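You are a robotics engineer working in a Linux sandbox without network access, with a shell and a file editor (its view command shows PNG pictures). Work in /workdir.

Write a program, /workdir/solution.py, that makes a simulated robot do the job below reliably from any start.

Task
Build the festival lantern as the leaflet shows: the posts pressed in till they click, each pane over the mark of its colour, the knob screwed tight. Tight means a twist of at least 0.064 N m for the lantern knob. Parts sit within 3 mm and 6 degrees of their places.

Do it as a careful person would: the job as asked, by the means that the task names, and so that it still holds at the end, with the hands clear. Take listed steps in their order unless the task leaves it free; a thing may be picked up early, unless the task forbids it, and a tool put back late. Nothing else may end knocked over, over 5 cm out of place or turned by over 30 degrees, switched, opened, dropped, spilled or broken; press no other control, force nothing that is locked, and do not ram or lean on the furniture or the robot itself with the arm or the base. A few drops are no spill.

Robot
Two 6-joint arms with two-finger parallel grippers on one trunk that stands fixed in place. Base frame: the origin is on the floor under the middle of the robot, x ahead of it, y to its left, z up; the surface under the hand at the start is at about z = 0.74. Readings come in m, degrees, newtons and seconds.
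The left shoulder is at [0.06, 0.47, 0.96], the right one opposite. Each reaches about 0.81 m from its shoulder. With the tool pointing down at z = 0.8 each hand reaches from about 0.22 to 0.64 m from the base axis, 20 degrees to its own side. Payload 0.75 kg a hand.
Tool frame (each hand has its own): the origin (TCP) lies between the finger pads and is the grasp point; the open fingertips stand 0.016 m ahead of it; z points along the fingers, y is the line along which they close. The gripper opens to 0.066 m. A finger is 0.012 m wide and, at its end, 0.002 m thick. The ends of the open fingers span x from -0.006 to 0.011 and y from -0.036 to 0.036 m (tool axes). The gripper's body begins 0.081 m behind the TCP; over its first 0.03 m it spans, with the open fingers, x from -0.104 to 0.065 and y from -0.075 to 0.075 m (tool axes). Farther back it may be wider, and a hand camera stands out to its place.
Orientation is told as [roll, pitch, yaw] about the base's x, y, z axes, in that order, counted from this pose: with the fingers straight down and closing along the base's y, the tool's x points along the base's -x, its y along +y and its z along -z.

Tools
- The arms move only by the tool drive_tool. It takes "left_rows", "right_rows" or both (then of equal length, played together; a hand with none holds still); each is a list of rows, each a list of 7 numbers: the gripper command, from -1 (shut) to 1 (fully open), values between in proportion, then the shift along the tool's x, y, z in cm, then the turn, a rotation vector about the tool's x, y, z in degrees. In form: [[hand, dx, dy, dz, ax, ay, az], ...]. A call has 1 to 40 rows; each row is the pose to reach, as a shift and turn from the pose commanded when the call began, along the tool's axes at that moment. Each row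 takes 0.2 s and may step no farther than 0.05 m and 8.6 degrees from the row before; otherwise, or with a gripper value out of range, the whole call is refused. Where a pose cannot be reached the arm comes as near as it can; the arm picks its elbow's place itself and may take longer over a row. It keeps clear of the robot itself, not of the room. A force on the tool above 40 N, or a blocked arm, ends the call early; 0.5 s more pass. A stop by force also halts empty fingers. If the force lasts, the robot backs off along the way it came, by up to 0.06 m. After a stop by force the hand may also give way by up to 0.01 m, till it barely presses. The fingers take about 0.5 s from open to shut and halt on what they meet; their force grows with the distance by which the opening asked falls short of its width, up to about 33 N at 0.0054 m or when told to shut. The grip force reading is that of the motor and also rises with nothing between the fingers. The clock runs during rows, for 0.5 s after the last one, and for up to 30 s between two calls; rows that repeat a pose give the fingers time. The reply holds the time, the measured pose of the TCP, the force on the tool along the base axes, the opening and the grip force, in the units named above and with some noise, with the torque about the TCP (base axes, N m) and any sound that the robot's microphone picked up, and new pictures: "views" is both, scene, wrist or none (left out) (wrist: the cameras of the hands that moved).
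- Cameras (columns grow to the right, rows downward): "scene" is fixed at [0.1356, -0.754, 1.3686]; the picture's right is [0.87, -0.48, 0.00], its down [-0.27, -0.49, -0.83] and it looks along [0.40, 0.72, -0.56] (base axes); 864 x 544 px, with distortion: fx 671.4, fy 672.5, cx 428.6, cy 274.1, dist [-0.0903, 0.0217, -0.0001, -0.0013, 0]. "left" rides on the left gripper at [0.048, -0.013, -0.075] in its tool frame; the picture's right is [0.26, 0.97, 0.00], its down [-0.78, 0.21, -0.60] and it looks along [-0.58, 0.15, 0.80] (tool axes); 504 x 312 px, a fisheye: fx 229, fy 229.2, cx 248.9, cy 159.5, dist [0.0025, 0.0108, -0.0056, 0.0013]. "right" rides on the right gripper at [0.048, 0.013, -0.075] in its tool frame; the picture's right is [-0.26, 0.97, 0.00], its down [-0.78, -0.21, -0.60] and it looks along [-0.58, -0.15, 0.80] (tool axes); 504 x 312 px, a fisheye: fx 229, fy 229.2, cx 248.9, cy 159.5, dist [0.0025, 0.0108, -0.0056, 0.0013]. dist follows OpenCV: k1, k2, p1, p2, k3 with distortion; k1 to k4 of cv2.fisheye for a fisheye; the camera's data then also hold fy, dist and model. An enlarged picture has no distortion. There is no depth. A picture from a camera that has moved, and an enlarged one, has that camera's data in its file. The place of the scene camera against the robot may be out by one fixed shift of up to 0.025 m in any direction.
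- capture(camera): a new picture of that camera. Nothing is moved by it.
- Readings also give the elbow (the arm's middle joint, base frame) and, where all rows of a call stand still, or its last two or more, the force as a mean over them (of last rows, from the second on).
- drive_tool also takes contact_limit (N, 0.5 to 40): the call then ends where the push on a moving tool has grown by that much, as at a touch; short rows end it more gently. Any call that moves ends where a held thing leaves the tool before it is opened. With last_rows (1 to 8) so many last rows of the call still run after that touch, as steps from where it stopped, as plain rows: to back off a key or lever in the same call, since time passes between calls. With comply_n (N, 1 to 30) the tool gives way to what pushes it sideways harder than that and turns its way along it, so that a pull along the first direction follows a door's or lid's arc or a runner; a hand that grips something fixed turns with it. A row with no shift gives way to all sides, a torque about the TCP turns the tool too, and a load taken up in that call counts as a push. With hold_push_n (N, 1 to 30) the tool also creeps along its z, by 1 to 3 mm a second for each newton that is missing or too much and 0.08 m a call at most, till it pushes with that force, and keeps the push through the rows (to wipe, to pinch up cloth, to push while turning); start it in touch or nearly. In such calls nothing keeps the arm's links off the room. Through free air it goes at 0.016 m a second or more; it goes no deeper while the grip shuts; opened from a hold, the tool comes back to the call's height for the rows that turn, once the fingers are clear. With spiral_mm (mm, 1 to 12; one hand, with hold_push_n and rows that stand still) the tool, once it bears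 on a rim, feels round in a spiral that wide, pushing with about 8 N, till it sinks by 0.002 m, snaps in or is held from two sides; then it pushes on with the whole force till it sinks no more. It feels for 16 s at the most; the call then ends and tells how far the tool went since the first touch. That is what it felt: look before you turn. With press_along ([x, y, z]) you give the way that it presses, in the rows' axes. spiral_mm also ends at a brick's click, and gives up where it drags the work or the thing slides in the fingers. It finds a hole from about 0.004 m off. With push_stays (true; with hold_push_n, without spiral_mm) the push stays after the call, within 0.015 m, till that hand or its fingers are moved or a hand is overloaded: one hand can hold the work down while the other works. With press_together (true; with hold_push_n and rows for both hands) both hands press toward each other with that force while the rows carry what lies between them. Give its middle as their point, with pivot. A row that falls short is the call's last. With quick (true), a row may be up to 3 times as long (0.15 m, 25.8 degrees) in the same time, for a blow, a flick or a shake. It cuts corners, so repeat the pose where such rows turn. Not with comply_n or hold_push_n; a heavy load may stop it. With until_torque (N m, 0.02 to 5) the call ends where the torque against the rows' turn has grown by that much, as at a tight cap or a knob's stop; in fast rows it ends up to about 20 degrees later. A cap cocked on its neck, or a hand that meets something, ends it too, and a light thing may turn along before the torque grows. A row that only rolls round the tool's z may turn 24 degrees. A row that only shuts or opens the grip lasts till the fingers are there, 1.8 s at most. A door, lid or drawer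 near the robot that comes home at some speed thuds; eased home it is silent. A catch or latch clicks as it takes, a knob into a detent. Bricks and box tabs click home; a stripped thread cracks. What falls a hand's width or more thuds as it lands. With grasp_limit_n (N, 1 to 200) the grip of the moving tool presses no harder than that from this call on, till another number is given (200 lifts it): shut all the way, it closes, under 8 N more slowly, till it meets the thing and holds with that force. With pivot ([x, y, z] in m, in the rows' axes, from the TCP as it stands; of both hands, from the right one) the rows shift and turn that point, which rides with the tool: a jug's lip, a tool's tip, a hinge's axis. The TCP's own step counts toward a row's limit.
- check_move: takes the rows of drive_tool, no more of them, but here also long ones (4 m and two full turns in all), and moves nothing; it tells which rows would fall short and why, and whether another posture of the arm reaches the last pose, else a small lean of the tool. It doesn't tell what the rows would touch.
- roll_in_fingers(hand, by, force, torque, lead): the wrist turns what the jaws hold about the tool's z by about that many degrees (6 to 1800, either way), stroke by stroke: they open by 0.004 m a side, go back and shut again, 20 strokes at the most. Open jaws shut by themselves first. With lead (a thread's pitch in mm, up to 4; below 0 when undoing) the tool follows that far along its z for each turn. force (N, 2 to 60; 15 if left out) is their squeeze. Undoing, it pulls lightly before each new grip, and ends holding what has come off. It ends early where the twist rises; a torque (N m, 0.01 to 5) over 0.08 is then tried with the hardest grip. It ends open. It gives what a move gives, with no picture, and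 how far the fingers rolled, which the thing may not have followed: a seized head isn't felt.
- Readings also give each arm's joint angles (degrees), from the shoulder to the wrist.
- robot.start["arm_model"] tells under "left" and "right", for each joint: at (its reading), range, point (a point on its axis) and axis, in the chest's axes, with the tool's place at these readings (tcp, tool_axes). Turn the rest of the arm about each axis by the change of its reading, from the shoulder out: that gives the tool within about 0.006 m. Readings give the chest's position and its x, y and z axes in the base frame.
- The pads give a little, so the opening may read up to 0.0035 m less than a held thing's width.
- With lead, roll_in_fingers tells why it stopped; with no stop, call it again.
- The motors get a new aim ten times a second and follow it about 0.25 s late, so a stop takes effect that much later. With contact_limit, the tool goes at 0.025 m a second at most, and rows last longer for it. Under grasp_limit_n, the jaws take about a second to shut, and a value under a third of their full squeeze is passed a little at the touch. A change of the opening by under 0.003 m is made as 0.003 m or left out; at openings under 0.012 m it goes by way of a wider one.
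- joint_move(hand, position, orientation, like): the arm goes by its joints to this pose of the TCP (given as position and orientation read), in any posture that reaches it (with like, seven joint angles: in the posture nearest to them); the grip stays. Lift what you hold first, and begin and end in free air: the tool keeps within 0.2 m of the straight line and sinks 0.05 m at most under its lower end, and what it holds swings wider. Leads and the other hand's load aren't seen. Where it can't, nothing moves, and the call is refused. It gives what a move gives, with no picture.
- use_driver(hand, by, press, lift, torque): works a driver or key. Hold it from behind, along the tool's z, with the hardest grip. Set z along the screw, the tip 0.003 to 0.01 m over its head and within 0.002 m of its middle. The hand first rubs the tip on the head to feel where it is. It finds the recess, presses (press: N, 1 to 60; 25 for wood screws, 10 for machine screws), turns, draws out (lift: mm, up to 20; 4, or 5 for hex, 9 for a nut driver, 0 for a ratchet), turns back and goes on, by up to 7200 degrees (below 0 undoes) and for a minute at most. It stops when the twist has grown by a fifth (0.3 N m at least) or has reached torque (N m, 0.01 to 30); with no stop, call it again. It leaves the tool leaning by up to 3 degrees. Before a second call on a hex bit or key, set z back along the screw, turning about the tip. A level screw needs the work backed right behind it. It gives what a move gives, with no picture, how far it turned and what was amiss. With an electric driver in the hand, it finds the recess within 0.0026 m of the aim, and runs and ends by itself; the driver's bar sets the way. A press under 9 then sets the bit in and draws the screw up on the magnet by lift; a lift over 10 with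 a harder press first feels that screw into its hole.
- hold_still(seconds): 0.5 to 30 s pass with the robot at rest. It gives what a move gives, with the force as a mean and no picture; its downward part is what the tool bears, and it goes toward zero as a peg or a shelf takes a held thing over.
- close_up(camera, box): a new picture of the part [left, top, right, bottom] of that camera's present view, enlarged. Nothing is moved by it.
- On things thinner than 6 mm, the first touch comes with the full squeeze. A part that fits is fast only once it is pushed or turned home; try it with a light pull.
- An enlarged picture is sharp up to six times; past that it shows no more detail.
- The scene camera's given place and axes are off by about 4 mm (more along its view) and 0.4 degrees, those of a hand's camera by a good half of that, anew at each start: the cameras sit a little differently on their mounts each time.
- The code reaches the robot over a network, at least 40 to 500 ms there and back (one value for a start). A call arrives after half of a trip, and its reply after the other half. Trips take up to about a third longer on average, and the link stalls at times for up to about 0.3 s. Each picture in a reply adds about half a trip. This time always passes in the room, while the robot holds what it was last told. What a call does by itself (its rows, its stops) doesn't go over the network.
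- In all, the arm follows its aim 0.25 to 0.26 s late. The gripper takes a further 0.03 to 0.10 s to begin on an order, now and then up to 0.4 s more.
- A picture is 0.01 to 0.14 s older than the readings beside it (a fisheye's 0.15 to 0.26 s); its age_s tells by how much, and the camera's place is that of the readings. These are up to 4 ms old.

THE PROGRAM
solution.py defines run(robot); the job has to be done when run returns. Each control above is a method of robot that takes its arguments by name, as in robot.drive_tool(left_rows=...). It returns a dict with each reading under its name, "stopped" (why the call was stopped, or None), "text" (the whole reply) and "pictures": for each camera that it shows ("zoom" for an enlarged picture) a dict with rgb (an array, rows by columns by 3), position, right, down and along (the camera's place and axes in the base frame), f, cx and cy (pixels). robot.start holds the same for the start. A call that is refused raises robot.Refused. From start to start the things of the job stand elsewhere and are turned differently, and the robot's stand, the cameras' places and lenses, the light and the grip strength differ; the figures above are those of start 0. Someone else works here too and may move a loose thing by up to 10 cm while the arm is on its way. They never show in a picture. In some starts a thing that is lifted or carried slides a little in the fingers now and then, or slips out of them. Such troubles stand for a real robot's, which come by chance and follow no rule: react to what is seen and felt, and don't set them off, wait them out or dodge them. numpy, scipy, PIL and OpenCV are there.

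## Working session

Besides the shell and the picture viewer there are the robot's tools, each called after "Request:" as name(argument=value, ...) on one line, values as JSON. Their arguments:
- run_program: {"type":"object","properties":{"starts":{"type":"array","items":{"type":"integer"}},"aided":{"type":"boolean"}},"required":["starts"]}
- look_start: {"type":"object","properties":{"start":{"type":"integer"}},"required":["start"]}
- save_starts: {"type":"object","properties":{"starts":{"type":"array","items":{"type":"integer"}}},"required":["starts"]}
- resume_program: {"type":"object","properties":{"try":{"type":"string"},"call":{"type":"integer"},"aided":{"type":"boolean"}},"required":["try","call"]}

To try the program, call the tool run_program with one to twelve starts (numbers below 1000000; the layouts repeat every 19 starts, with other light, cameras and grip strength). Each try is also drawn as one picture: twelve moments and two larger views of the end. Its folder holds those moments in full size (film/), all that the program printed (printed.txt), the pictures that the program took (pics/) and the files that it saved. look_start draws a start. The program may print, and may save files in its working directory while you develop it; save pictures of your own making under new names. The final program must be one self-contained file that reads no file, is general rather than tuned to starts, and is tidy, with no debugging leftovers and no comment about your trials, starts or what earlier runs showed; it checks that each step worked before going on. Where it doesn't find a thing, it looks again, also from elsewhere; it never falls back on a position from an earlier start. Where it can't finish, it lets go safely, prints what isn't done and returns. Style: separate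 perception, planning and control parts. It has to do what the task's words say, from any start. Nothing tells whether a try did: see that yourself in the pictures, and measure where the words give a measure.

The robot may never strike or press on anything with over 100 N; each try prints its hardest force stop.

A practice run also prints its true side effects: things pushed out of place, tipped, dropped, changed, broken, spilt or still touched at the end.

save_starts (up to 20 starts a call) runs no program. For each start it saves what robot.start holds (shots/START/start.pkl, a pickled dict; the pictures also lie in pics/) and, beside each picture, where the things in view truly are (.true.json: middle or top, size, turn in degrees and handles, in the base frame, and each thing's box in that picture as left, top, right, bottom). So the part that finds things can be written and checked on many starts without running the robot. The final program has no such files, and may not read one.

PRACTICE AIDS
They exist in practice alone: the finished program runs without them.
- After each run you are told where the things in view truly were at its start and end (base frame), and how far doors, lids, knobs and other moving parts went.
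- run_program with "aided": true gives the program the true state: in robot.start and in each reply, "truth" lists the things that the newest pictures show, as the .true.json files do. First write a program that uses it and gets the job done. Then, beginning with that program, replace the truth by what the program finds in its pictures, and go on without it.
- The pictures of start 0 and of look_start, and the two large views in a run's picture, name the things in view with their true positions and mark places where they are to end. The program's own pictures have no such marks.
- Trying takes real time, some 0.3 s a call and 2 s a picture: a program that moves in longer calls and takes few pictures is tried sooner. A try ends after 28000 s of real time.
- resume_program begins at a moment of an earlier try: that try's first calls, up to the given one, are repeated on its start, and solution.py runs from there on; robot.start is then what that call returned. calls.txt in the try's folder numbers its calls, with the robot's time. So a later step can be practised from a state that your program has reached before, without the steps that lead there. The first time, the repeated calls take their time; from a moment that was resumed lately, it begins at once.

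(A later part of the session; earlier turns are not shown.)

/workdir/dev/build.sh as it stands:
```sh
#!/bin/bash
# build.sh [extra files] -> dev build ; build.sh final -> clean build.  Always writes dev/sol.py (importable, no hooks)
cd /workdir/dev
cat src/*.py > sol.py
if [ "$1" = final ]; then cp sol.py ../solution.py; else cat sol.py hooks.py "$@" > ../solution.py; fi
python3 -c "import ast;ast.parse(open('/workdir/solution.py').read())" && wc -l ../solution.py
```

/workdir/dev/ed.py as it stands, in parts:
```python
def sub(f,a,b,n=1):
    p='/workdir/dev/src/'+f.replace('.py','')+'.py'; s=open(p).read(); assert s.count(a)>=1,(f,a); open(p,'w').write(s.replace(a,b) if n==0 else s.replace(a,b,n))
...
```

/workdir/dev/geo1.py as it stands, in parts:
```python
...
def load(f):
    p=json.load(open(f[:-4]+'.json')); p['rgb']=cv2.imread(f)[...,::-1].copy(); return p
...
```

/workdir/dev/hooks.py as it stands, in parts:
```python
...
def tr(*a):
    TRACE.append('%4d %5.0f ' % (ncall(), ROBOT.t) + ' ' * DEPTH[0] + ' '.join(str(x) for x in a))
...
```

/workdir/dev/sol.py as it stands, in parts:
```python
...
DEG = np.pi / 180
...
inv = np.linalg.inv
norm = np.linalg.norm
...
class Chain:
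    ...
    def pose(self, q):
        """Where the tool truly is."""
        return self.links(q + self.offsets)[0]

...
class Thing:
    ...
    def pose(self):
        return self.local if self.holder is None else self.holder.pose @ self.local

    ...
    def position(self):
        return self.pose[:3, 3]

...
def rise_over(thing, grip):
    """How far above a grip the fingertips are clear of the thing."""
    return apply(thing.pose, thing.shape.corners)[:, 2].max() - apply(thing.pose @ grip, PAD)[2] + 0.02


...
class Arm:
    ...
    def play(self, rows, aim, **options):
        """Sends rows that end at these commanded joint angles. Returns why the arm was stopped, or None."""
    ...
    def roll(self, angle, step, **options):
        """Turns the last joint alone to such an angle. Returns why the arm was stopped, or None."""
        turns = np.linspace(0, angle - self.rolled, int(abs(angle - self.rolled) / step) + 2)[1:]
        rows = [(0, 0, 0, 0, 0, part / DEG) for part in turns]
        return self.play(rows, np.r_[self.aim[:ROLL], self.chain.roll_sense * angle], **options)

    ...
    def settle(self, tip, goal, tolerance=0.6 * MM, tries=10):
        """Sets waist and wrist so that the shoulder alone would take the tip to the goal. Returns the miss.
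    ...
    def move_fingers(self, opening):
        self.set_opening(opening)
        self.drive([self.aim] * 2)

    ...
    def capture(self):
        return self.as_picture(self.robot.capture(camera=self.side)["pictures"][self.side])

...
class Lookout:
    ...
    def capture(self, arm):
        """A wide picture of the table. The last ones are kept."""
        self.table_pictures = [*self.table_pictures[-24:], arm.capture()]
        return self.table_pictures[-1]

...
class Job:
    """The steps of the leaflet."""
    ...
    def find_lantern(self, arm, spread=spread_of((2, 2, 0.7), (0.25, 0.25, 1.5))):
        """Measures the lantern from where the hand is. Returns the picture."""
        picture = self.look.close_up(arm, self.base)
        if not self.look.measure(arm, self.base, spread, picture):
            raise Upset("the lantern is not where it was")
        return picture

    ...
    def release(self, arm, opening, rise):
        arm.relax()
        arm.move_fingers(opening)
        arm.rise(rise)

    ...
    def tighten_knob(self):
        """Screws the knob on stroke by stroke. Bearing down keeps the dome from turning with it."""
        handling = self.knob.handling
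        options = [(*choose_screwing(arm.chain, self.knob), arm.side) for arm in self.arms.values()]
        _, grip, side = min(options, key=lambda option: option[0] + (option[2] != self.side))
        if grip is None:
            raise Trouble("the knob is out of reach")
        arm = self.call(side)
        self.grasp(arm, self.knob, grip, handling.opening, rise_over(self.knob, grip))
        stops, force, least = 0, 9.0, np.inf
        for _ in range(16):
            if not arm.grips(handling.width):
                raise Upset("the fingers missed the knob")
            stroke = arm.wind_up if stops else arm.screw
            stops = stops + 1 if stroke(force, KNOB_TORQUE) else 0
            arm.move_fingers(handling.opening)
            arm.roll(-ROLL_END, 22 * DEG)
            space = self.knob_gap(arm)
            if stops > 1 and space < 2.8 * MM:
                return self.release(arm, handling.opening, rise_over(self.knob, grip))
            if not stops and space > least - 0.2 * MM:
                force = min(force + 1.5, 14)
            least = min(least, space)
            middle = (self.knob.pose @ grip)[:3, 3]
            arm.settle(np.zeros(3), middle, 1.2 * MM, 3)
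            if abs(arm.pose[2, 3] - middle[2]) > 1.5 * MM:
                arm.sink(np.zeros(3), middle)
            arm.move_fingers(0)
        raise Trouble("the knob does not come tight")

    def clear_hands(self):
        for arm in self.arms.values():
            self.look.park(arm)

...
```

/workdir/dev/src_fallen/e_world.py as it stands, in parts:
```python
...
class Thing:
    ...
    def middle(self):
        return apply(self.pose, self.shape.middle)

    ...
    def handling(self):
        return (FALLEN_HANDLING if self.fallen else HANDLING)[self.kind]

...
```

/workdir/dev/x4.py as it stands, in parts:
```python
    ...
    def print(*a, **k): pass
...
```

```bash
cd /workdir && cat > dev/m70.py <<'E'
# knob / dome offsets from the base centre (radial from the working shoulder, lateral) as seen by the program's fits
import sys, glob, pickle, numpy as np
np.set_printoptions(suppress=True, precision=1, linewidth=220)
for f in sorted(glob.glob('/workdir/runs/%s_*/log.pkl' % sys.argv[1])):
    d = pickle.load(open(f, 'rb')); base = None; out = []
    for ft in d['fits']:
        k = ft['members'][0][0]
        if k == 'base' and ft['share'] > .4: base = ft['pose']
        elif k in ('ring', 'dome', 'knob') and base is not None and ft['share'] > .4:
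            loc = (np.linalg.inv(base) @ ft['pose'])[:3, 3] * 1e3
            want = dict(ring=106, dome=111, knob=167)[k]
            if np.hypot(*loc[:2]) < 8 and abs(loc[2] - want) < 7:
                side = d['pics'][ft['index'][0]]['side']; sh = np.array([.06, .47 if side == 'left' else -.47])
                u = base[:2, 3] - sh; u /= np.linalg.norm(u); w = (base[:3, :3] @ (loc * [1, 1, 0]))[:2]
                out.append('%s%+.1f,%+.1f' % (k[0], w @ u, w @ [-u[1], u[0]]))
    print(f.split('/')[-2], ' '.join(out))
E
python3 dev/m70.py 045; ls runs/045_start222; tail -c 1500 runs/045_start222/printed.txt
```

```text
045_start222 r+0.0,-0.0 d+1.1,+0.4 d+1.3,+0.4 k+0.7,+0.4 k+3.2,-0.0 k+0.2,+0.5 k+0.1,+0.0 k-0.9,-0.5 k+1.5,+0.3 k-0.6,-0.5 k-0.6,-0.5 k-0.3,-1.3 k+0.3,-1.9 k-0.2,-0.5 k+0.1,-0.7
045_start223 r+0.0,-0.0 d+0.9,+0.7 d+1.0,+0.6 k+0.2,+0.2 k+2.4,-0.4 k+1.0,-0.2 k+0.0,-0.6 k-0.2,-0.7 k-0.6,-0.1 k-0.4,-0.4 k-1.0,-0.3 k-0.6,-0.4 k+0.0,-0.6
045_start224 r+0.0,-0.1 d-0.4,-1.5 d-0.9,-0.7 k+0.7,-0.0 k+1.8,-3.1 k+0.5,-1.4 k+0.2,-1.1 k-0.2,-0.8 k+0.1,-1.4 k-0.4,-0.3 k-0.6,-0.1 k-0.9,-0.1 k-0.2,-1.3
045_start225 r+0.0,+0.0 d+0.5,-0.7 d+0.6,-0.8 k+0.6,-0.6 k+1.8,-1.7 k+0.0,-1.3 k+0.2,-1.2 k+0.1,-0.5 k-0.3,-0.8 k-0.1,-0.5 k-0.0,-0.3 k-0.3,-0.8 k-0.3,-1.4
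045_start226 r+0.0,+0.0 d-0.3,-0.8 d-1.0,-0.3 k-1.0,-0.8 k-0.5,-4.4 k-0.3,-1.1 k+0.2,-1.2 k+0.1,+0.1 k-0.2,-0.2 k-0.6,-0.2 k-0.6,-0.4 k-0.6,-0.8 k-0.4,-1.1
045_start227 r-0.0,-0.0 d+0.5,-0.3 d+0.3,-0.5 d+0.3,-0.5 k+0.2,-0.0 k+2.5,-1.0 k+0.8,-2.2 k+0.1,-0.8 k-0.1,-0.7 k-0.2,-0.9 k-0.3,-1.3 k-0.3,-1.2 k-0.3,-1.0 k-0.4,-1.5
045_start228 r+0.0,-0.0 d-1.0,-0.6 d-0.9,-0.6 k-1.4,-0.5 k+1.4,-0.6 k+0.5,-2.0 k+0.2,-0.7 k-0.2,-0.5 k-0.2,+0.0 k-0.6,-0.5 k-0.7,-0.7 k-0.6,-0.7 k-0.2,-1.6
045_start229 r+0.0,-0.0 d-0.3,+0.0 d-0.5,-0.2 k-0.6,-0.2 k+3.0,-0.0 k+1.0,-2.0 k-0.1,-1.3 k-0.2,-1.3 k-0.4,-1.3 k-0.5,-1.1 k+0.1,+0.1 k-0.5,-0.5 k+0.4,+0.7 k-0.1,+0.5
045_start230 r-0.0,-0.0 d-0.2,+0.3 d-0.1,+0.1 k+1.0,-0.2 k+2.1,+0.1 k+2.0,-0.3 k+0.7,+0.0 k+0.2,-0.2 k-0.0,-0.2 k-0.2,+0.1 k-0.2,-0.1 k-0.6,-0.4 k-0.5,-0.5
045_start231 r-0.0,+0.0 d+1.4,-0.1 d+0.7,+0.6 k+0.7,+0.5 k+2.8,-0.9 k+0.7,-0.1 k+1.1,+0.3 k+0.2,+0.1 k-0.1,-0.7 k-0.2,-0.7 k-0.3,-0.3 k-0.6,-0.7 k-1.0,-1.0
045_start232 r+0.0,+0.0 d+1.3,-0.2 d+1.3,-0.3 k+1.0,-0.3 k+2.7,-1.1 k+0.3,+0.6 k+0.4,-0.6 k+0.3,-1.1 k+0.0,-0.8 k-0.2,-0.3 k-0.2,-0.6 k-0.1,-1.6 k+0.5,-1.6
045_start233 r+0.0,+0.0 d+1.1,-0.9 d+1.0,-1.1 k+0.4,-1.3 k+0.9,-3.7 k+0.7,-2.3 k+0.2,-1.7 k+0.1,-1.8 k+0.2,-0.8 k-0.3,-1.3 k-0.4,-0.6 k-0.6,-0.7 k-0.1,-1.4
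calls.txt
film
film.png
log.pkl
pics
printed.txt
solution.py
trace.txt
The lantern is built and its knob is tight.
left to do 0 ['562:stopped in row 8 (right hand): the held thing left the tool; the commanded pose is now the measured one']
real 1866 s pics 189 cpu 96
```

```bash
cd /workdir && tail -n 60 runs/045_start224/trace.txt | cut -c1-170
```

```text
 613  1026   fit#204 base pic 613 share 0.95 n 143 [-0.2  0.2 -0.5  0.   0.  -0.2] at [315.7  -7.9 759.9]
 614  1026   fit#205 knob pic 614 share 0.80 n 61 [ 0.5  0.6 -0.5  0.   0.  -0. ] at [317.1  -9.8 929.6]
 614  1026  < knob_gap 0.0057
 615  1028  settle miss 0.97 calls 1 wl -0.61 q [  60.   39.   52.    3.   92. -165.]
 616  1029  move_fingers op 23.0 f 33
 617  1031   bear_down 10 at [317.3  -8.7 948.3] F [1.3 4.3 5.8] op 23.0
 619  1038  screw False force 10.5 q 165 z 947.1
 620  1039  move_fingers op 43.9 f 0
 621  1042  > knob_gap right
 622  1042   fit#206 base pic 622 share 0.96 n 145 [-0.6 -0.7  0.5 -0.   0.  -0.1] at [315.1  -8.7 760.4]
 623  1042   fit#207 knob pic 623 share 0.77 n 58 [ 1.1  0.5 -1.8  0.   0.   0. ] at [317.3 -10.4 928.3]
 623  1042  < knob_gap 0.0039
 625  1045  settle miss 0.77 calls 2 wl -0.61 q [  60.   39.   52.    3.   92. -165.]
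 626  1047  move_fingers op 23.0 f 33
 627  1049   bear_down 10 at [316.4  -9.4 947.1] F [ 3.4  5.7 10.3] op 23.0
 629  1055  screw False force 10.5 q 165 z 945.2
 630  1056  move_fingers op 43.9 f 0
 631  1060  > knob_gap right
 632  1060   fit#208 base pic 632 share 0.96 n 146 [ 0.   0.1 -0.1  0.   0.   0.4] at [315.2  -8.5 760.3]
 633  1060   fit#209 knob pic 633 share 0.75 n 57 [-0.1  0.6 -1.   0.  -0.  -0. ] at [316.2 -10.3 927.2]
 633  1060  < knob_gap 0.0030
 634  1062  settle miss 0.23 calls 1 wl -0.60 q [  60.   39.   52.    3.   92. -165.]
 635  1064  sink [ 0.8 -0.3 -0.8] F [2.6 5.2 0.3]
 636  1065  move_fingers op 23.0 f 33
 637  1067   bear_down 10 at [316.5  -9.5 947.2] F [3.6 4.5 6.4] op 23.0
 639  1073  screw False force 10.5 q 164 z 945.1
 640  1074  move_fingers op 43.9 f 0
 641  1078  > knob_gap right
 642  1078   fit#210 base pic 642 share 0.97 n 147 [ 0.2 -0.9 -0.   0.  -0.  -1.2] at [315.4  -9.4 760.3]
 643  1078   fit#211 knob pic 643 share 0.75 n 57 [-0.4  0.6 -1.1  0.   0.  -0. ] at [316.  -11.2 926.1]
 643  1078  < knob_gap 0.0018
 645  1080  settle miss 1.30 calls 2 wl -0.60 q [  60.   39.   53.    3.   92. -165.]
 646  1082  move_fingers op 23.0 f 33
 647  1083   bear_down 10 at [315.8 -10.4 945.1] F [1.2 2.9 9.5] op 23.0
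 648  1087   ! drive_tool stopped in row 17 (right hand): the torque grew by the amount asked; the commanded pose is now the measured one {}
 649  1088  screw True force 10.5 q 62 z 943.6
 650  1090  move_fingers op 44.3 f 0
 651  1092  > knob_gap right
 652  1092   fit#212 base pic 652 share 0.95 n 144 [ 0.6  0.3  0.2  0.1 -0.  -0.2] at [315.9  -9.1 760.5]
 653  1092   fit#213 knob pic 653 share 0.77 n 57 [-0.5  0.3 -0.5  0.  -0.  -0. ] at [316.2 -11.3 925.7]
 653  1092  < knob_gap 0.0013
 654  1094  settle miss 0.99 calls 1 wl -0.67 q [  60.   39.   53.    2.   91. -166.]
 655  1096  sink [ 0.4 -1.6 -2.5] F [ 2.9  5.  -0.4]
 656  1098  move_fingers op 24.1 f 33
 657  1100   bear_down 10 at [315.5 -12.2 942.8] F [4.5 6.3 8.6] op 23.8
 667  1109  wind_up True force 10.5 calls 11 q -153 z 942.2
 668  1110  move_fingers op 44.3 f 0
 669  1111  > knob_gap right
 670  1111   fit#214 base pic 670 share 0.96 n 146 [-0.3 -1.1 -0.2 -0.   0.   0. ] at [315.6 -10.1 760.3]
 671  1111   fit#215 knob pic 671 share 0.76 n 57 [ 0.9  0.4 -0.4  0.   0.  -0. ] at [317.5 -12.2 925.1]
 671  1111  < knob_gap 0.0009
 673  1114  move_fingers op 44.3 f 0
 674  1116  creep 5 miss [-0.3 -0.7 -3.2 -0.2  0.2  0.4] F [-3.5 -4.6 -1. ] op 44.3
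 674  1116 CKPT screwing the knob tight
 674  1116 > clear_hands
 674  1116  > park left
 675  1117   go [ 358.8  519.3 1038. ] [-11. -11. 105.   4.  86.   2.]
 675  1117  > park right
 678  1130   go [ 358.2 -521.3 1045.6] [-10. -11. 106.   3.  86.   1.]
 678  1130 CKPT clearing the hands
```

```bash
cd /workdir/dev && cat ed.py && cat x_twist.py | head -50 && sed -n 1,110p src/g_look.py
```

```text
def sub(f,a,b,n=1):
    p='/workdir/dev/src/'+f.replace('.py','')+'.py'; s=open(p).read(); assert s.count(a)>=1,(f,a); open(p,'w').write(s.replace(a,b) if n==0 else s.replace(a,b,n))
def cut(f,a,b,new):
    """replace from a up to (not including) b"""
    p='/workdir/dev/src/'+f.replace('.py','')+'.py'; s=open(p).read(); i=s.index(a); j=s.index(b,i+1) if b else len(s); open(p,'w').write(s[:i]+new+s[j:])


def prepare(job):
    job.steps = job.steps[:15] + job.steps[-1:]
    rnd = np.random.default_rng(int(time.time() * 1e3) % 100000); press = Arm.press
    def twisted(arm, tip, force):
        press(arm, tip, min(force, 3))
        if force > 5:
            a = rnd.choice([-9, 9, -9, 9, -5, 5]); tr('INJECT', a)
            arm.drive([arm.aim + a * DEG * (np.arange(6) == ROLL)] * 2)
    Arm.press = twisted
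# ======================================================================================
# Looking
# ======================================================================================

# The places on the table at which each hand looks when it searches.
SEARCH_PLACES = {"right": [(0.33, -0.27), (0.52, -0.2), (0.5, -0.48), (0.38, -0.05), (0.3, -0.55)],
                 "left": [(0.42, 0.22), (0.38, 0.05), (0.45, 0.4)]}
# For each kind of thing: the height of its frame over its ground, and the least score and share that count as seen.
SIGNS = {"base": (22 * MM, 0.25, 0.56), "rack": (0, 0.3, 0.55), "tray": (0, 0.25, 0.4), "candle": (0, 0.3, 0.65),
         "ring": (8 * MM, 0.4, 0.5), "dome": (0, 0.5, 0.5), "knob": (0, 0.45, 0.5), "post": (PEG, 0.5, 0.5),
         "pane": (0, 0.5, 0.76), "held pane": (0, 0.5, 0.71), "lying dome": (0, 0.8, 0.43)}


def loose_spread(kind, shifts, turn=3.0, tilt=1.0):
    """The uncertainty of a thing that stands somewhere; the turn of a round one does not matter."""
    return spread_of(shifts, (tilt, tilt, 0.05 if kind in ROUND_KINDS else turn))


class Lookout:
    """Moves the hand cameras about, and keeps the world up to date by what they see."""

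    def __init__(self, arms, world):
        self.arms, self.world = arms, world
        self.sightings, self.placing = [], 0
        self.table_pictures = []

    def clearance(self, arm):
        held = self.world.on(arm)
        load = (held[0].shape, held[0].local) if held else None
        return Clearance(self.world, max(arm.opening, (arm.grip + 1) / 2 * FULL_OPENING), load, held)

    def withdraw(self, arm, least=0.0):
        """Lifts a hand straight up till it is clear of everything, or as far as it can."""
        clearance, target = self.clearance(arm), None
        for height in np.arange(0.01, 0.17, 0.01):
            if arm.chain.line(arm.q, shift(z=height) @ arm.pose, 0.02) is None:
                break
            target = shift(z=height) @ arm.pose
            if height >= least and clearance(target) > 0.015:
                break
        if target is not None:
            arm.slide(target, 8 * MM, free=False)

    def go(self, arm, q):
        """Takes a hand, with what it holds, to a posture by a free way."""
        if not arm.anchored:
            arm.anchor()
        path = None if q is None else plan_route(arm.chain, self.clearance(arm), arm.q, q)
        if path is None:
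            raise Upset(f"the {arm.side} hand finds no free way")
        arm.travel(path)

    def view(self, arm, target, distance, roll=0, tilt=0):
        """Takes a hand to where it sees a point. Tells whether it can."""
        if not self.world.on(arm):
            arm.set_opening(FULL_OPENING)
        q = free_view(arm.chain, self.clearance(arm), target, distance, roll * DEG, tilt * DEG)
        if q is not None:
            self.go(arm, q)
        return q is not None

    def circle(self, arm, target, distance):
        """Takes a hand round a point, and yields at each place from which it sees it."""
        for roll in (0, 55, -55):
            if any(self.view(arm, target, distance, roll * share, tilt) for share, tilt in ((1, 10), (0.6, 25))):
                yield

    def park(self, arm):
        side = 1 if arm.side == "left" else -1
        self.go(arm, arm.chain.joints(frame(tool_rotation(side * 10 * DEG), (0.36, side * 0.52, 1.04))))

    def call(self, side):
        """The arm of one side, with the other one out of its way."""
        for arm in self.arms.values():
            if arm.side != side and abs(arm.pose[1, 3]) < 0.49:
                self.park(arm)
        return self.arms[side]

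    def capture(self, arm):
        """A wide picture of the table. The last ones are kept."""
        self.table_pictures = [*self.table_pictures[-24:], arm.capture()]
        return self.table_pictures[-1]

    def close_up(self, arm, thing, border=8):
        return arm.close_up(apply(thing.pose, self.world.group(thing).corners), border)

    def fit(self, picture, thing, spread, slides=()):
        others = self.world.scenery([thing, *self.world.landmarks(thing)])
        return fit_slid(picture, self.world.group(thing), thing.pose, spread, others, slides)

    def measure(self, arm, thing, spread, picture=None, slides=()):
        """Places a thing exactly by a close-up. Tells whether it was there."""
        fit = self.fit(picture or self.close_up(arm, thing), thing, spread, slides)
        seen = fit.share > SIGNS[thing.guise][2] - 0.01 * len(self.world.on(thing, "pane")) and fit.count > 8
        if seen:
            thing.put(fit.pose, thing.holder)
        return seen

    def recognise(self, arm, wide, thing):
        """Looks for a thing in a wide picture, and makes sure of it by a close-up. Tells whether it was found."""
        height, least_score, least_share = SIGNS[thing.kind]
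        before, parts, fits = thing.pose, self.world.on(thing), []
        tilt = 0.3 if thing.kind in ("base", "rack") else 1 if thing.home is None else 2.5
        for score, pose in spot([wide], pattern_with(thing.kind, height, parts), 3):
            thing.put(self.world.on_tray(pose, height) if thing.kind in LOOSE_KINDS else shift(z=height) @ pose)
            if thing.kind == "base" and len(parts) < 8 and abs(wrap(yaw_of(pose) - yaw_of(before))) > np.pi / 2:
                thing.put(thing.pose @ upright((0, 0, 0), np.pi))
            if score > least_score and wide.shows(apply(thing.pose, thing.shape.corners)).mean() > 0.6:
                fits.append((score, self.fit(wide, thing, loose_spread(thing.kind, (3, 3, 2), tilt=tilt))))
        for _, fit in sorted(fits, key=lambda found: -found[0] - found[1].share)[:2]:
```

```bash
cd /workdir/dev && python3 - <<'E'
from ed import *
sub('h_job','''                return self.release(arm, handling.opening, rise_over(self.knob, grip))
''','''                self.centre_dome(arm)
                return self.release(arm, handling.opening, rise_over(self.knob, grip))
''')
sub('h_job','''    def clear_hands(self):''','''    def centre_dome(self, arm):
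        """Screwing leaves the dome at the edge of its play. Two crosswise pinches of the knob set it in the middle."""
        for angle in (-45, 45):
            arm.roll(angle * DEG, 22 * DEG)
            self.find_lantern(arm)
            arm.settle(np.zeros(3), np.r_[self.base.position[:2], arm.pose[2, 3]])
            arm.move_fingers(0)
            arm.move_fingers(self.knob.handling.opening)

    def clear_hands(self):''')
E
cat > x_centre.py <<'E'


def _offsets(job, tag):
    truth = job.robot.capture(camera='scene')['truth']; at = {}
    things = truth if isinstance(truth, list) else sum(truth.values(), [])
    for t in things:
        for k in ('base', 'ring', 'dome', 'knob'):
            if k in t['name'] and 'centre' in t: at[k] = np.array(t['centre']) * 1e3
    line = tag + ' ' + ' '.join('%s %s' % (k, (v - at['base'] * (k != 'base')).round().astype(int).tolist()) for k, v in at.items() if 'base' in at)
    tr('TRUE', line); open('offsets.txt', 'a').write(line + '\n')
def prepare(job):
    job.steps = job.steps[:-2] + job.steps[-2:-1] * 3 + job.steps[-1:]
    centre = Job.centre_dome
    def both(self, arm):
        _offsets(self, 'before'); centre(self, arm); _offsets(self, 'after ')
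    Job.centre_dome = both
E
grep -n "truth" x_drop4.py | head -5; ./build.sh x_centre.py
```

```text
8:    def truth(kind):
9:        t = [t for t in (robot.capture(camera='scene').get('truth') or []) if kind in t['name'] and 'tray' not in t['name']]
58:            out.append((ncall(), kind, at, truth(kind))); tr('LANDED', out[-1])
2662 ../solution.py
```

Request:
run_program(starts=[224,226,227,228,231,232,217,233], aided=true)

```text
start 224: the program ran to its end; ended at 1254 s after 781 calls; force stops 0; side effects: none; picture: runs/046_start224/film.png
truly, at the start (base frame, m): lantern base middle [0.446, 0.049, 0.751], turned 176.0 degrees; electric candle middle [0.58, -0.139, 0.769], turned -96.0 degrees; pink lantern pane middle [0.48, 0.385, 0.796], turned -98.0 degrees; orange lantern pane middle [0.343, 0.404, 0.796], turned -98.0 degrees; teal lantern pane middle [0.525, 0.379, 0.796], turned -98.0 degrees; pink lantern pane middle [0.571, 0.373, 0.796], turned -98.0 degrees; orange lantern pane middle [0.434, 0.391, 0.796], turned -98.0 degrees; teal lantern pane middle [0.389, 0.398, 0.796], turned -98.0 degrees; lantern crown ring middle [0.362, -0.24, 0.757], turned -90.0 degrees; lantern dome middle [0.498, -0.24, 0.776], turned -90.0 degrees; lantern post middle [0.327, 0.285, 0.81], turned -98.0 degrees; lantern post middle [0.373, 0.279, 0.81], turned -98.0 degrees; lantern post middle [0.418, 0.273, 0.81], turned -98.0 degrees; lantern post middle [0.464, 0.266, 0.81], turned -98.0 degrees; lantern post middle [0.51, 0.26, 0.81], turned -98.0 degrees; lantern post middle [0.555, 0.254, 0.81], turned -98.0 degrees
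truly, at the end (base frame, m): lantern base middle [0.311, -0.006, 0.751], turned 22.0 degrees; electric candle middle [0.311, -0.006, 0.783], turned 126.0 degrees; pink lantern pane middle [0.278, -0.047, 0.814], turned 142.0 degrees; orange lantern pane middle [0.331, -0.056, 0.814], turned -157.0 degrees; teal lantern pane middle [0.258, 0.002, 0.814], turned -98.0 degrees; orange lantern pane middle [0.29, 0.044, 0.814], turned 22.0 degrees; teal lantern pane middle [0.364, -0.013, 0.814], turned 83.0 degrees; lantern crown ring middle [0.311, -0.006, 0.873], turned -38.0 degrees; lantern dome middle [0.31, -0.006, 0.904], turned -114.0 degrees; lantern post middle [0.262, 0.032, 0.813], turned 22.0 degrees; lantern post middle [0.32, 0.056, 0.813], turned 22.0 degrees; lantern post middle [0.254, -0.029, 0.813], turned 23.0 degrees; lantern post middle [0.369, 0.018, 0.813], turned 23.0 degrees; lantern post middle [0.303, -0.067, 0.813], turned 23.0 degrees; lantern post middle [0.36, -0.044, 0.813], turned 23.0 degrees; lantern knob middle [0.31, -0.006, 0.938], turned 5.0 degrees
The lantern is built and its knob is tight.
left to do 0 []
real 1613 s pics 182 cpu 90

start 226: the program ran to its end; ended at 1332 s after 781 calls; force stops 0; side effects: none; picture: runs/046_start226/film.png
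truly, at the start (base frame, m): lantern base middle [0.355, -0.099, 0.751], turned 87.0 degrees; electric candle middle [0.397, -0.257, 0.773], turned -108.0 degrees; pink lantern pane middle [0.361, 0.26, 0.796], turned -95.0 degrees; orange lantern pane middle [0.224, 0.271, 0.796], turned -95.0 degrees; teal lantern pane middle [0.407, 0.257, 0.796], turned -95.0 degrees; pink lantern pane middle [0.453, 0.253, 0.796], turned -95.0 degrees; orange lantern pane middle [0.315, 0.264, 0.796], turned -95.0 degrees; teal lantern pane middle [0.27, 0.268, 0.796], turned -95.0 degrees; lantern crown ring middle [0.262, -0.34, 0.757], turned -90.0 degrees; lantern dome middle [0.411, -0.365, 0.777], turned 117.0 degrees; lantern post middle [0.214, 0.152, 0.81], turned -95.0 degrees; lantern post middle [0.26, 0.148, 0.81], turned -95.0 degrees; lantern post middle [0.306, 0.144, 0.81], turned -95.0 degrees; lantern post middle [0.352, 0.141, 0.81], turned -95.0 degrees; lantern post middle [0.397, 0.137, 0.81], turned -95.0 degrees; lantern post middle [0.443, 0.133, 0.81], turned -95.0 degrees
truly, at the end (base frame, m): lantern base middle [0.311, -0.022, 0.751], turned -155.0 degrees; electric candle middle [0.311, -0.022, 0.783], turned 157.0 degrees; pink lantern pane middle [0.28, -0.066, 0.814], turned 144.0 degrees; orange lantern pane middle [0.334, -0.071, 0.814], turned 25.0 degrees; teal lantern pane middle [0.257, -0.017, 0.814], turned -95.0 degrees; pink lantern pane middle [0.342, 0.022, 0.814], turned -35.0 degrees; orange lantern pane middle [0.288, 0.027, 0.814], turned 25.0 degrees; teal lantern pane middle [0.365, -0.027, 0.814], turned 86.0 degrees; lantern crown ring middle [0.311, -0.022, 0.873], turned -95.0 degrees; lantern dome middle [0.309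, -0.022, 0.904], turned 103.0 degrees; lantern post middle [0.317, 0.04, 0.813], turned 25.0 degrees; lantern post middle [0.26, 0.013, 0.813], turned 25.0 degrees; lantern post middle [0.367, 0.004, 0.813], turned 25.0 degrees; lantern post middle [0.255, -0.048, 0.813], turned 25.0 degrees; lantern post middle [0.362, -0.058, 0.813], turned 26.0 degrees; lantern post middle [0.306, -0.084, 0.813], turned 85.0 degrees
The lantern is built and its knob is tight.
left to do 0 []
real 1730 s pics 181 cpu 92

start 227: the program ran to its end; ended at 689 s after 368 calls; force stops 0; side effects: none; picture: runs/046_start227/film.png
truly, at the start (base frame, m): lantern base middle [0.366, -0.164, 0.751], turned -58.0 degrees; electric candle middle [0.58, -0.4, 0.769], turned 96.0 degrees; pink lantern pane middle [0.388, 0.165, 0.796], turned -90.0 degrees; orange lantern pane middle [0.25, 0.165, 0.796], turned -90.0 degrees; teal lantern pane middle [0.434, 0.165, 0.796], turned -90.0 degrees; pink lantern pane middle [0.48, 0.165, 0.796], turned -90.0 degrees; orange lantern pane middle [0.342, 0.165, 0.796], turned -90.0 degrees; teal lantern pane middle [0.296, 0.165, 0.796], turned -90.0 degrees; lantern crown ring middle [0.312, -0.44, 0.757], turned -90.0 degrees; lantern dome middle [0.448, -0.44, 0.776], turned -90.0 degrees; lantern post middle [0.25, 0.045, 0.81], turned -90.0 degrees; lantern post middle [0.296, 0.045, 0.81], turned -90.0 degrees; lantern post middle [0.342, 0.045, 0.81], turned -90.0 degrees; lantern post middle [0.388, 0.045, 0.81], turned -90.0 degrees; lantern post middle [0.434, 0.045, 0.81], turned -90.0 degrees; lantern post middle [0.48, 0.045, 0.81], turned -90.0 degrees
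truly, at the end (base frame, m): lantern base middle [0.286, -0.093, 0.751], turned -124.0 degrees; electric candle middle [0.286, -0.093, 0.783], turned 172.0 degrees; pink lantern pane middle [0.388, 0.165, 0.796], turned -90.0 degrees; orange lantern pane middle [0.275, 0.162, 0.809], turned -90.0 degrees; teal lantern pane middle [0.434, 0.165, 0.796], turned -90.0 degrees; pink lantern pane middle [0.48, 0.165, 0.796], turned -90.0 degrees; orange lantern pane middle [0.342, 0.165, 0.796], turned -90.0 degrees; teal lantern pane middle [0.298, 0.165, 0.796], turned -90.0 degrees; lantern crown ring middle [0.312, -0.44, 0.757], turned -90.0 degrees; lantern dome middle [0.448, -0.44, 0.776], turned -90.0 degrees; lantern post middle [0.313, -0.149, 0.813], turned 116.0 degrees; lantern post middle [0.251, -0.144, 0.813], turned -124.0 degrees; lantern post middle [0.348, -0.098, 0.813], turned -63.0 degrees; lantern post middle [0.224, -0.088, 0.813], turned 176.0 degrees; lantern post middle [0.321, -0.042, 0.813], turned -125.0 degrees; lantern post middle [0.259, -0.037, 0.813], turned -124.0 degrees
Stopped at a pane: the seat of the pane is out of reach.
Not done: a pane, a pane, a pane, a pane, a pane, a pane, the ring, the dome, the knob, screwing the knob tight, screwing the knob tight, screwing the knob tight, clearing the hands
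left to do 13 ['358:the seat of the pane is out of reach']
real 787 s pics 95 cpu 61

start 228: the program ran to its end; ended at 1503 s after 826 calls; force stops 0; side effects: none; picture: runs/046_start228/film.png
truly, at the start (base frame, m): lantern base middle [0.466, 0.047, 0.751], turned -140.0 degrees; electric candle middle [0.555, -0.152, 0.773], turned -90.0 degrees; pink lantern pane middle [0.514, 0.369, 0.796], turned -92.0 degrees; orange lantern pane middle [0.376, 0.373, 0.796], turned -92.0 degrees; teal lantern pane middle [0.56, 0.367, 0.796], turned -92.0 degrees; pink lantern pane middle [0.606, 0.366, 0.796], turned -92.0 degrees; orange lantern pane middle [0.468, 0.37, 0.796], turned -92.0 degrees; teal lantern pane middle [0.422, 0.371, 0.796], turned -92.0 degrees; lantern crown ring middle [0.412, -0.24, 0.757], turned -90.0 degrees; lantern dome middle [0.556, -0.291, 0.776], turned 67.0 degrees; lantern post middle [0.373, 0.253, 0.81], turned -92.0 degrees; lantern post middle [0.419, 0.251, 0.81], turned -92.0 degrees; lantern post middle [0.465, 0.25, 0.81], turned -92.0 degrees; lantern post middle [0.511, 0.249, 0.81], turned -92.0 degrees; lantern post middle [0.603, 0.246, 0.81], turned -92.0 degrees; lantern knob middle [0.524, -0.389, 0.754], turned -70.0 degrees
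truly, at the end (base frame, m): lantern base middle [0.342, -0.027, 0.751], turned 26.0 degrees; pink lantern pane middle [0.312, -0.071, 0.814], turned 145.0 degrees; orange lantern pane middle [0.365, -0.076, 0.814], turned 25.0 degrees; teal lantern pane middle [0.289, -0.023, 0.814], turned -94.0 degrees; orange lantern pane middle [0.319, 0.022, 0.814], turned -155.0 degrees; teal lantern pane middle [0.396, -0.031, 0.814], turned 86.0 degrees; lantern crown ring middle [0.342, -0.028, 0.873], turned -94.0 degrees; lantern dome middle [0.342, -0.029, 0.904], turned 7.0 degrees; lantern post middle [0.347, 0.035, 0.813], turned 27.0 degrees; lantern post middle [0.291, 0.008, 0.813], turned 26.0 degrees; lantern post middle [0.398, 0.0, 0.813], turned 27.0 degrees; lantern post middle [0.286, -0.054, 0.813], turned 25.0 degrees; lantern post middle [0.393, -0.062, 0.813], turned 26.0 degrees; lantern post middle [0.337, -0.089, 0.813], turned 25.0 degrees; lantern knob middle [0.342, -0.029, 0.938], turned -149.0 degrees; blue post tray middle [0.49, 0.324, 0.753], turned -92.0 degrees
The lantern is built and its knob is tight.
left to do 0 []
real 1904 s pics 195 cpu 99

start 231: the program ran to its end; ended at 1339 s after 772 calls; force stops 0; side effects: none; picture: runs/046_start231/film.png
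truly, at the start (base frame, m): lantern base middle [0.363, 0.005, 0.751], turned 29.0 degrees; electric candle middle [0.669, -0.266, 0.769], turned 64.0 degrees; pink lantern pane middle [0.459, 0.331, 0.796], turned -94.0 degrees; orange lantern pane middle [0.321, 0.34, 0.796], turned -94.0 degrees; teal lantern pane middle [0.504, 0.328, 0.796], turned -94.0 degrees; pink lantern pane middle [0.55, 0.325, 0.796], turned -94.0 degrees; orange lantern pane middle [0.413, 0.334, 0.796], turned -94.0 degrees; teal lantern pane middle [0.367, 0.337, 0.796], turned -94.0 degrees; lantern crown ring middle [0.362, -0.29, 0.757], turned -90.0 degrees; lantern dome middle [0.498, -0.29, 0.776], turned -90.0 degrees; lantern post middle [0.313, 0.22, 0.81], turned -94.0 degrees; lantern post middle [0.359, 0.217, 0.81], turned -94.0 degrees; lantern post middle [0.405, 0.214, 0.81], turned -94.0 degrees; lantern post middle [0.451, 0.211, 0.81], turned -94.0 degrees; lantern post middle [0.497, 0.208, 0.81], turned -94.0 degrees; lantern post middle [0.543, 0.206, 0.81], turned -94.0 degrees
truly, at the end (base frame, m): lantern base middle [0.33, -0.016, 0.751], turned -158.0 degrees; pink lantern pane middle [0.297, -0.059, 0.814], turned 141.0 degrees; orange lantern pane middle [0.35, -0.066, 0.814], turned -157.0 degrees; teal lantern pane middle [0.277, -0.008, 0.814], turned -98.0 degrees; pink lantern pane middle [0.363, 0.026, 0.814], turned -38.0 degrees; orange lantern pane middle [0.31, 0.034, 0.814], turned 21.0 degrees; teal lantern pane middle [0.383, -0.024, 0.814], turned 83.0 degrees; lantern crown ring middle [0.33, -0.017, 0.873], turned -38.0 degrees; lantern dome middle [0.33, -0.018, 0.904], turned -91.0 degrees; lantern post middle [0.281, 0.022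, 0.813], turned 21.0 degrees; lantern post middle [0.339, 0.045, 0.813], turned 23.0 degrees; lantern post middle [0.272, -0.039, 0.813], turned 21.0 degrees; lantern post middle [0.388, 0.006, 0.813], turned 21.0 degrees; lantern post middle [0.321, -0.078, 0.813], turned 22.0 degrees; lantern post middle [0.379, -0.055, 0.813], turned 20.0 degrees; lantern knob middle [0.33, -0.018, 0.938], turned 155.0 degrees
The lantern is built and its knob is tight.
left to do 0 ['362:the pane is not where it was']
real 1707 s pics 185 cpu 93

start 232: the program ran to its end; ended at 1156 s after 749 calls; force stops 0; side effects: none; picture: runs/046_start232/film.png
truly, at the start (base frame, m): lantern base middle [0.314, 0.054, 0.751], turned -107.0 degrees; electric candle middle [0.535, -0.259, 0.769], turned 61.0 degrees; pink lantern pane middle [0.364, 0.379, 0.796], turned -94.0 degrees; orange lantern pane middle [0.226, 0.39, 0.796], turned -94.0 degrees; teal lantern pane middle [0.41, 0.376, 0.796], turned -94.0 degrees; pink lantern pane middle [0.456, 0.372, 0.796], turned -94.0 degrees; orange lantern pane middle [0.318, 0.383, 0.796], turned -94.0 degrees; teal lantern pane middle [0.272, 0.386, 0.796], turned -94.0 degrees; lantern crown ring middle [0.262, -0.24, 0.757], turned -90.0 degrees; lantern dome middle [0.398, -0.24, 0.776], turned -90.0 degrees; lantern post middle [0.217, 0.27, 0.81], turned -94.0 degrees; lantern post middle [0.263, 0.266, 0.81], turned -94.0 degrees; lantern post middle [0.309, 0.263, 0.81], turned -94.0 degrees; lantern post middle [0.355, 0.259, 0.81], turned -94.0 degrees; lantern post middle [0.401, 0.256, 0.81], turned -94.0 degrees; lantern post middle [0.447, 0.252, 0.81], turned -94.0 degrees
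truly, at the end (base frame, m): lantern base middle [0.291, -0.006, 0.751], turned 22.0 degrees; pink lantern pane middle [0.258, -0.048, 0.814], turned 143.0 degrees; orange lantern pane middle [0.31, -0.056, 0.814], turned -158.0 degrees; teal lantern pane middle [0.237, 0.002, 0.814], turned -98.0 degrees; pink lantern pane middle [0.323, 0.037, 0.814], turned -38.0 degrees; orange lantern pane middle [0.271, 0.045, 0.814], turned 22.0 degrees; teal lantern pane middle [0.344, -0.014, 0.814], turned 82.0 degrees; lantern crown ring middle [0.29, -0.006, 0.873], turned -98.0 degrees; lantern dome middle [0.29, -0.008, 0.904], turned -160.0 degrees; lantern post middle [0.299, 0.056, 0.813], turned 22.0 degrees; lantern post middle [0.242, 0.033, 0.813], turned 22.0 degrees; lantern post middle [0.348, 0.017, 0.813], turned 22.0 degrees; lantern post middle [0.233, -0.029, 0.813], turned 22.0 degrees; lantern post middle [0.282, -0.067, 0.813], turned 22.0 degrees; lantern post middle [0.339, -0.044, 0.813], turned 21.0 degrees; lantern knob middle [0.29, -0.008, 0.938], turned -119.0 degrees
The lantern is built and its knob is tight.
left to do 0 []
real 1562 s pics 169 cpu 82

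start 217: the program ran to its end; ended at 1487 s after 907 calls; force stops 0; side effects: none; picture: runs/046_start217/film.png
truly, at the start (base frame, m): lantern base middle [0.404, 0.092, 0.751], turned 29.0 degrees; electric candle middle [0.666, -0.153, 0.769], turned -180.0 degrees; pink lantern pane middle [0.45, 0.416, 0.796], turned -89.0 degrees; orange lantern pane middle [0.312, 0.414, 0.796], turned -89.0 degrees; teal lantern pane middle [0.496, 0.417, 0.796], turned -89.0 degrees; pink lantern pane middle [0.542, 0.418, 0.796], turned -89.0 degrees; orange lantern pane middle [0.404, 0.416, 0.796], turned -89.0 degrees; teal lantern pane middle [0.358, 0.415, 0.796], turned -89.0 degrees; lantern crown ring middle [0.362, -0.19, 0.757], turned -90.0 degrees; lantern dome middle [0.376, -0.371, 0.772], turned -40.0 degrees; lantern post middle [0.314, 0.294, 0.81], turned -89.0 degrees; lantern post middle [0.36, 0.295, 0.81], turned -89.0 degrees; lantern post middle [0.406, 0.296, 0.81], turned -89.0 degrees; lantern post middle [0.452, 0.297, 0.81], turned -89.0 degrees; lantern post middle [0.498, 0.297, 0.81], turned -89.0 degrees; lantern post middle [0.544, 0.298, 0.81], turned -89.0 degrees
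truly, at the end (base frame, m): lantern base middle [0.298, 0.032, 0.751], turned -149.0 degrees; electric candle middle [0.298, 0.032, 0.783], turned 127.0 degrees; pink lantern pane middle [0.272, -0.015, 0.814], turned 151.0 degrees; orange lantern pane middle [0.325, -0.014, 0.814], turned 31.0 degrees; teal lantern pane middle [0.244, 0.031, 0.814], turned -89.0 degrees; pink lantern pane middle [0.323, 0.079, 0.814], turned -29.0 degrees; orange lantern pane middle [0.27, 0.078, 0.814], turned -149.0 degrees; teal lantern pane middle [0.351, 0.032, 0.814], turned 90.0 degrees; lantern crown ring middle [0.297, 0.032, 0.873], turned -89.0 degrees; lantern dome middle [0.297, 0.032, 0.904], turned 14.0 degrees; lantern post middle [0.296, 0.094, 0.813], turned 31.0 degrees; lantern post middle [0.243, 0.062, 0.813], turned 31.0 degrees; lantern post middle [0.351, 0.064, 0.813], turned 31.0 degrees; lantern post middle [0.244, 0.0, 0.813], turned 31.0 degrees; lantern post middle [0.352, 0.002, 0.813], turned 31.0 degrees; lantern post middle [0.299, -0.03, 0.813], turned 30.0 degrees
The lantern is built and its knob is tight.
left to do 0 ['586:stopped in row 4 (right hand): the held thing left the tool; the commanded pose is now the measured one']
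real 1900 s pics 197 cpu 94

start 233: the program ran to its end; ended at 1555 s after 846 calls; force stops 0; side effects: none; picture: runs/046_start233/film.png
truly, at the start (base frame, m): lantern base middle [0.35, -0.199, 0.751], turned -19.0 degrees; electric candle middle [0.64, -0.401, 0.769], turned -81.0 degrees; pink lantern pane middle [0.405, 0.183, 0.796], turned -88.0 degrees; orange lantern pane middle [0.267, 0.178, 0.796], turned -88.0 degrees; teal lantern pane middle [0.451, 0.185, 0.796], turned -88.0 degrees; pink lantern pane middle [0.497, 0.186, 0.796], turned -88.0 degrees; orange lantern pane middle [0.359, 0.181, 0.796], turned -88.0 degrees; teal lantern pane middle [0.313, 0.18, 0.796], turned -88.0 degrees; lantern crown ring middle [0.312, -0.44, 0.757], turned -90.0 degrees; lantern dome middle [0.448, -0.44, 0.776], turned -90.0 degrees; lantern post middle [0.271, 0.058, 0.81], turned -88.0 degrees; lantern post middle [0.317, 0.06, 0.81], turned -88.0 degrees; lantern post middle [0.363, 0.061, 0.81], turned -88.0 degrees; lantern post middle [0.409, 0.063, 0.81], turned -88.0 degrees; lantern post middle [0.455, 0.065, 0.81], turned -88.0 degrees; lantern post middle [0.501, 0.066, 0.81], turned -88.0 degrees
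truly, at the end (base frame, m): lantern base middle [0.288, -0.076, 0.751], turned -125.0 degrees; pink lantern pane middle [0.284, -0.13, 0.814], turned 175.0 degrees; orange lantern pane middle [0.333, -0.107, 0.814], turned 55.0 degrees; teal lantern pane middle [0.239, -0.099, 0.814], turned -65.0 degrees; pink lantern pane middle [0.293, -0.022, 0.814], turned -5.0 degrees; orange lantern pane middle [0.244, -0.045, 0.814], turned -125.0 degrees; teal lantern pane middle [0.337, -0.054, 0.814], turned 115.0 degrees; lantern crown ring middle [0.287, -0.076, 0.873], turned -65.0 degrees; lantern dome middle [0.286, -0.075, 0.904], turned -96.0 degrees; lantern post middle [0.262, -0.02, 0.813], turned -65.0 degrees; lantern post middle [0.226, -0.071, 0.813], turned 115.0 degrees; lantern post middle [0.324, -0.025, 0.813], turned 55.0 degrees; lantern post middle [0.252, -0.127, 0.813], turned 56.0 degrees; lantern post middle [0.35, -0.082, 0.813], turned -4.0 degrees; lantern post middle [0.314, -0.132, 0.813], turned 115.0 degrees; lantern knob middle [0.286, -0.075, 0.938], turned -78.0 degrees
The lantern is built and its knob is tight.
left to do 0 ['604:stopped in row 2 (right hand): the held thing left the tool; the commanded pose is now the measured one']
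real 1985 s pics 197 cpu 110
```

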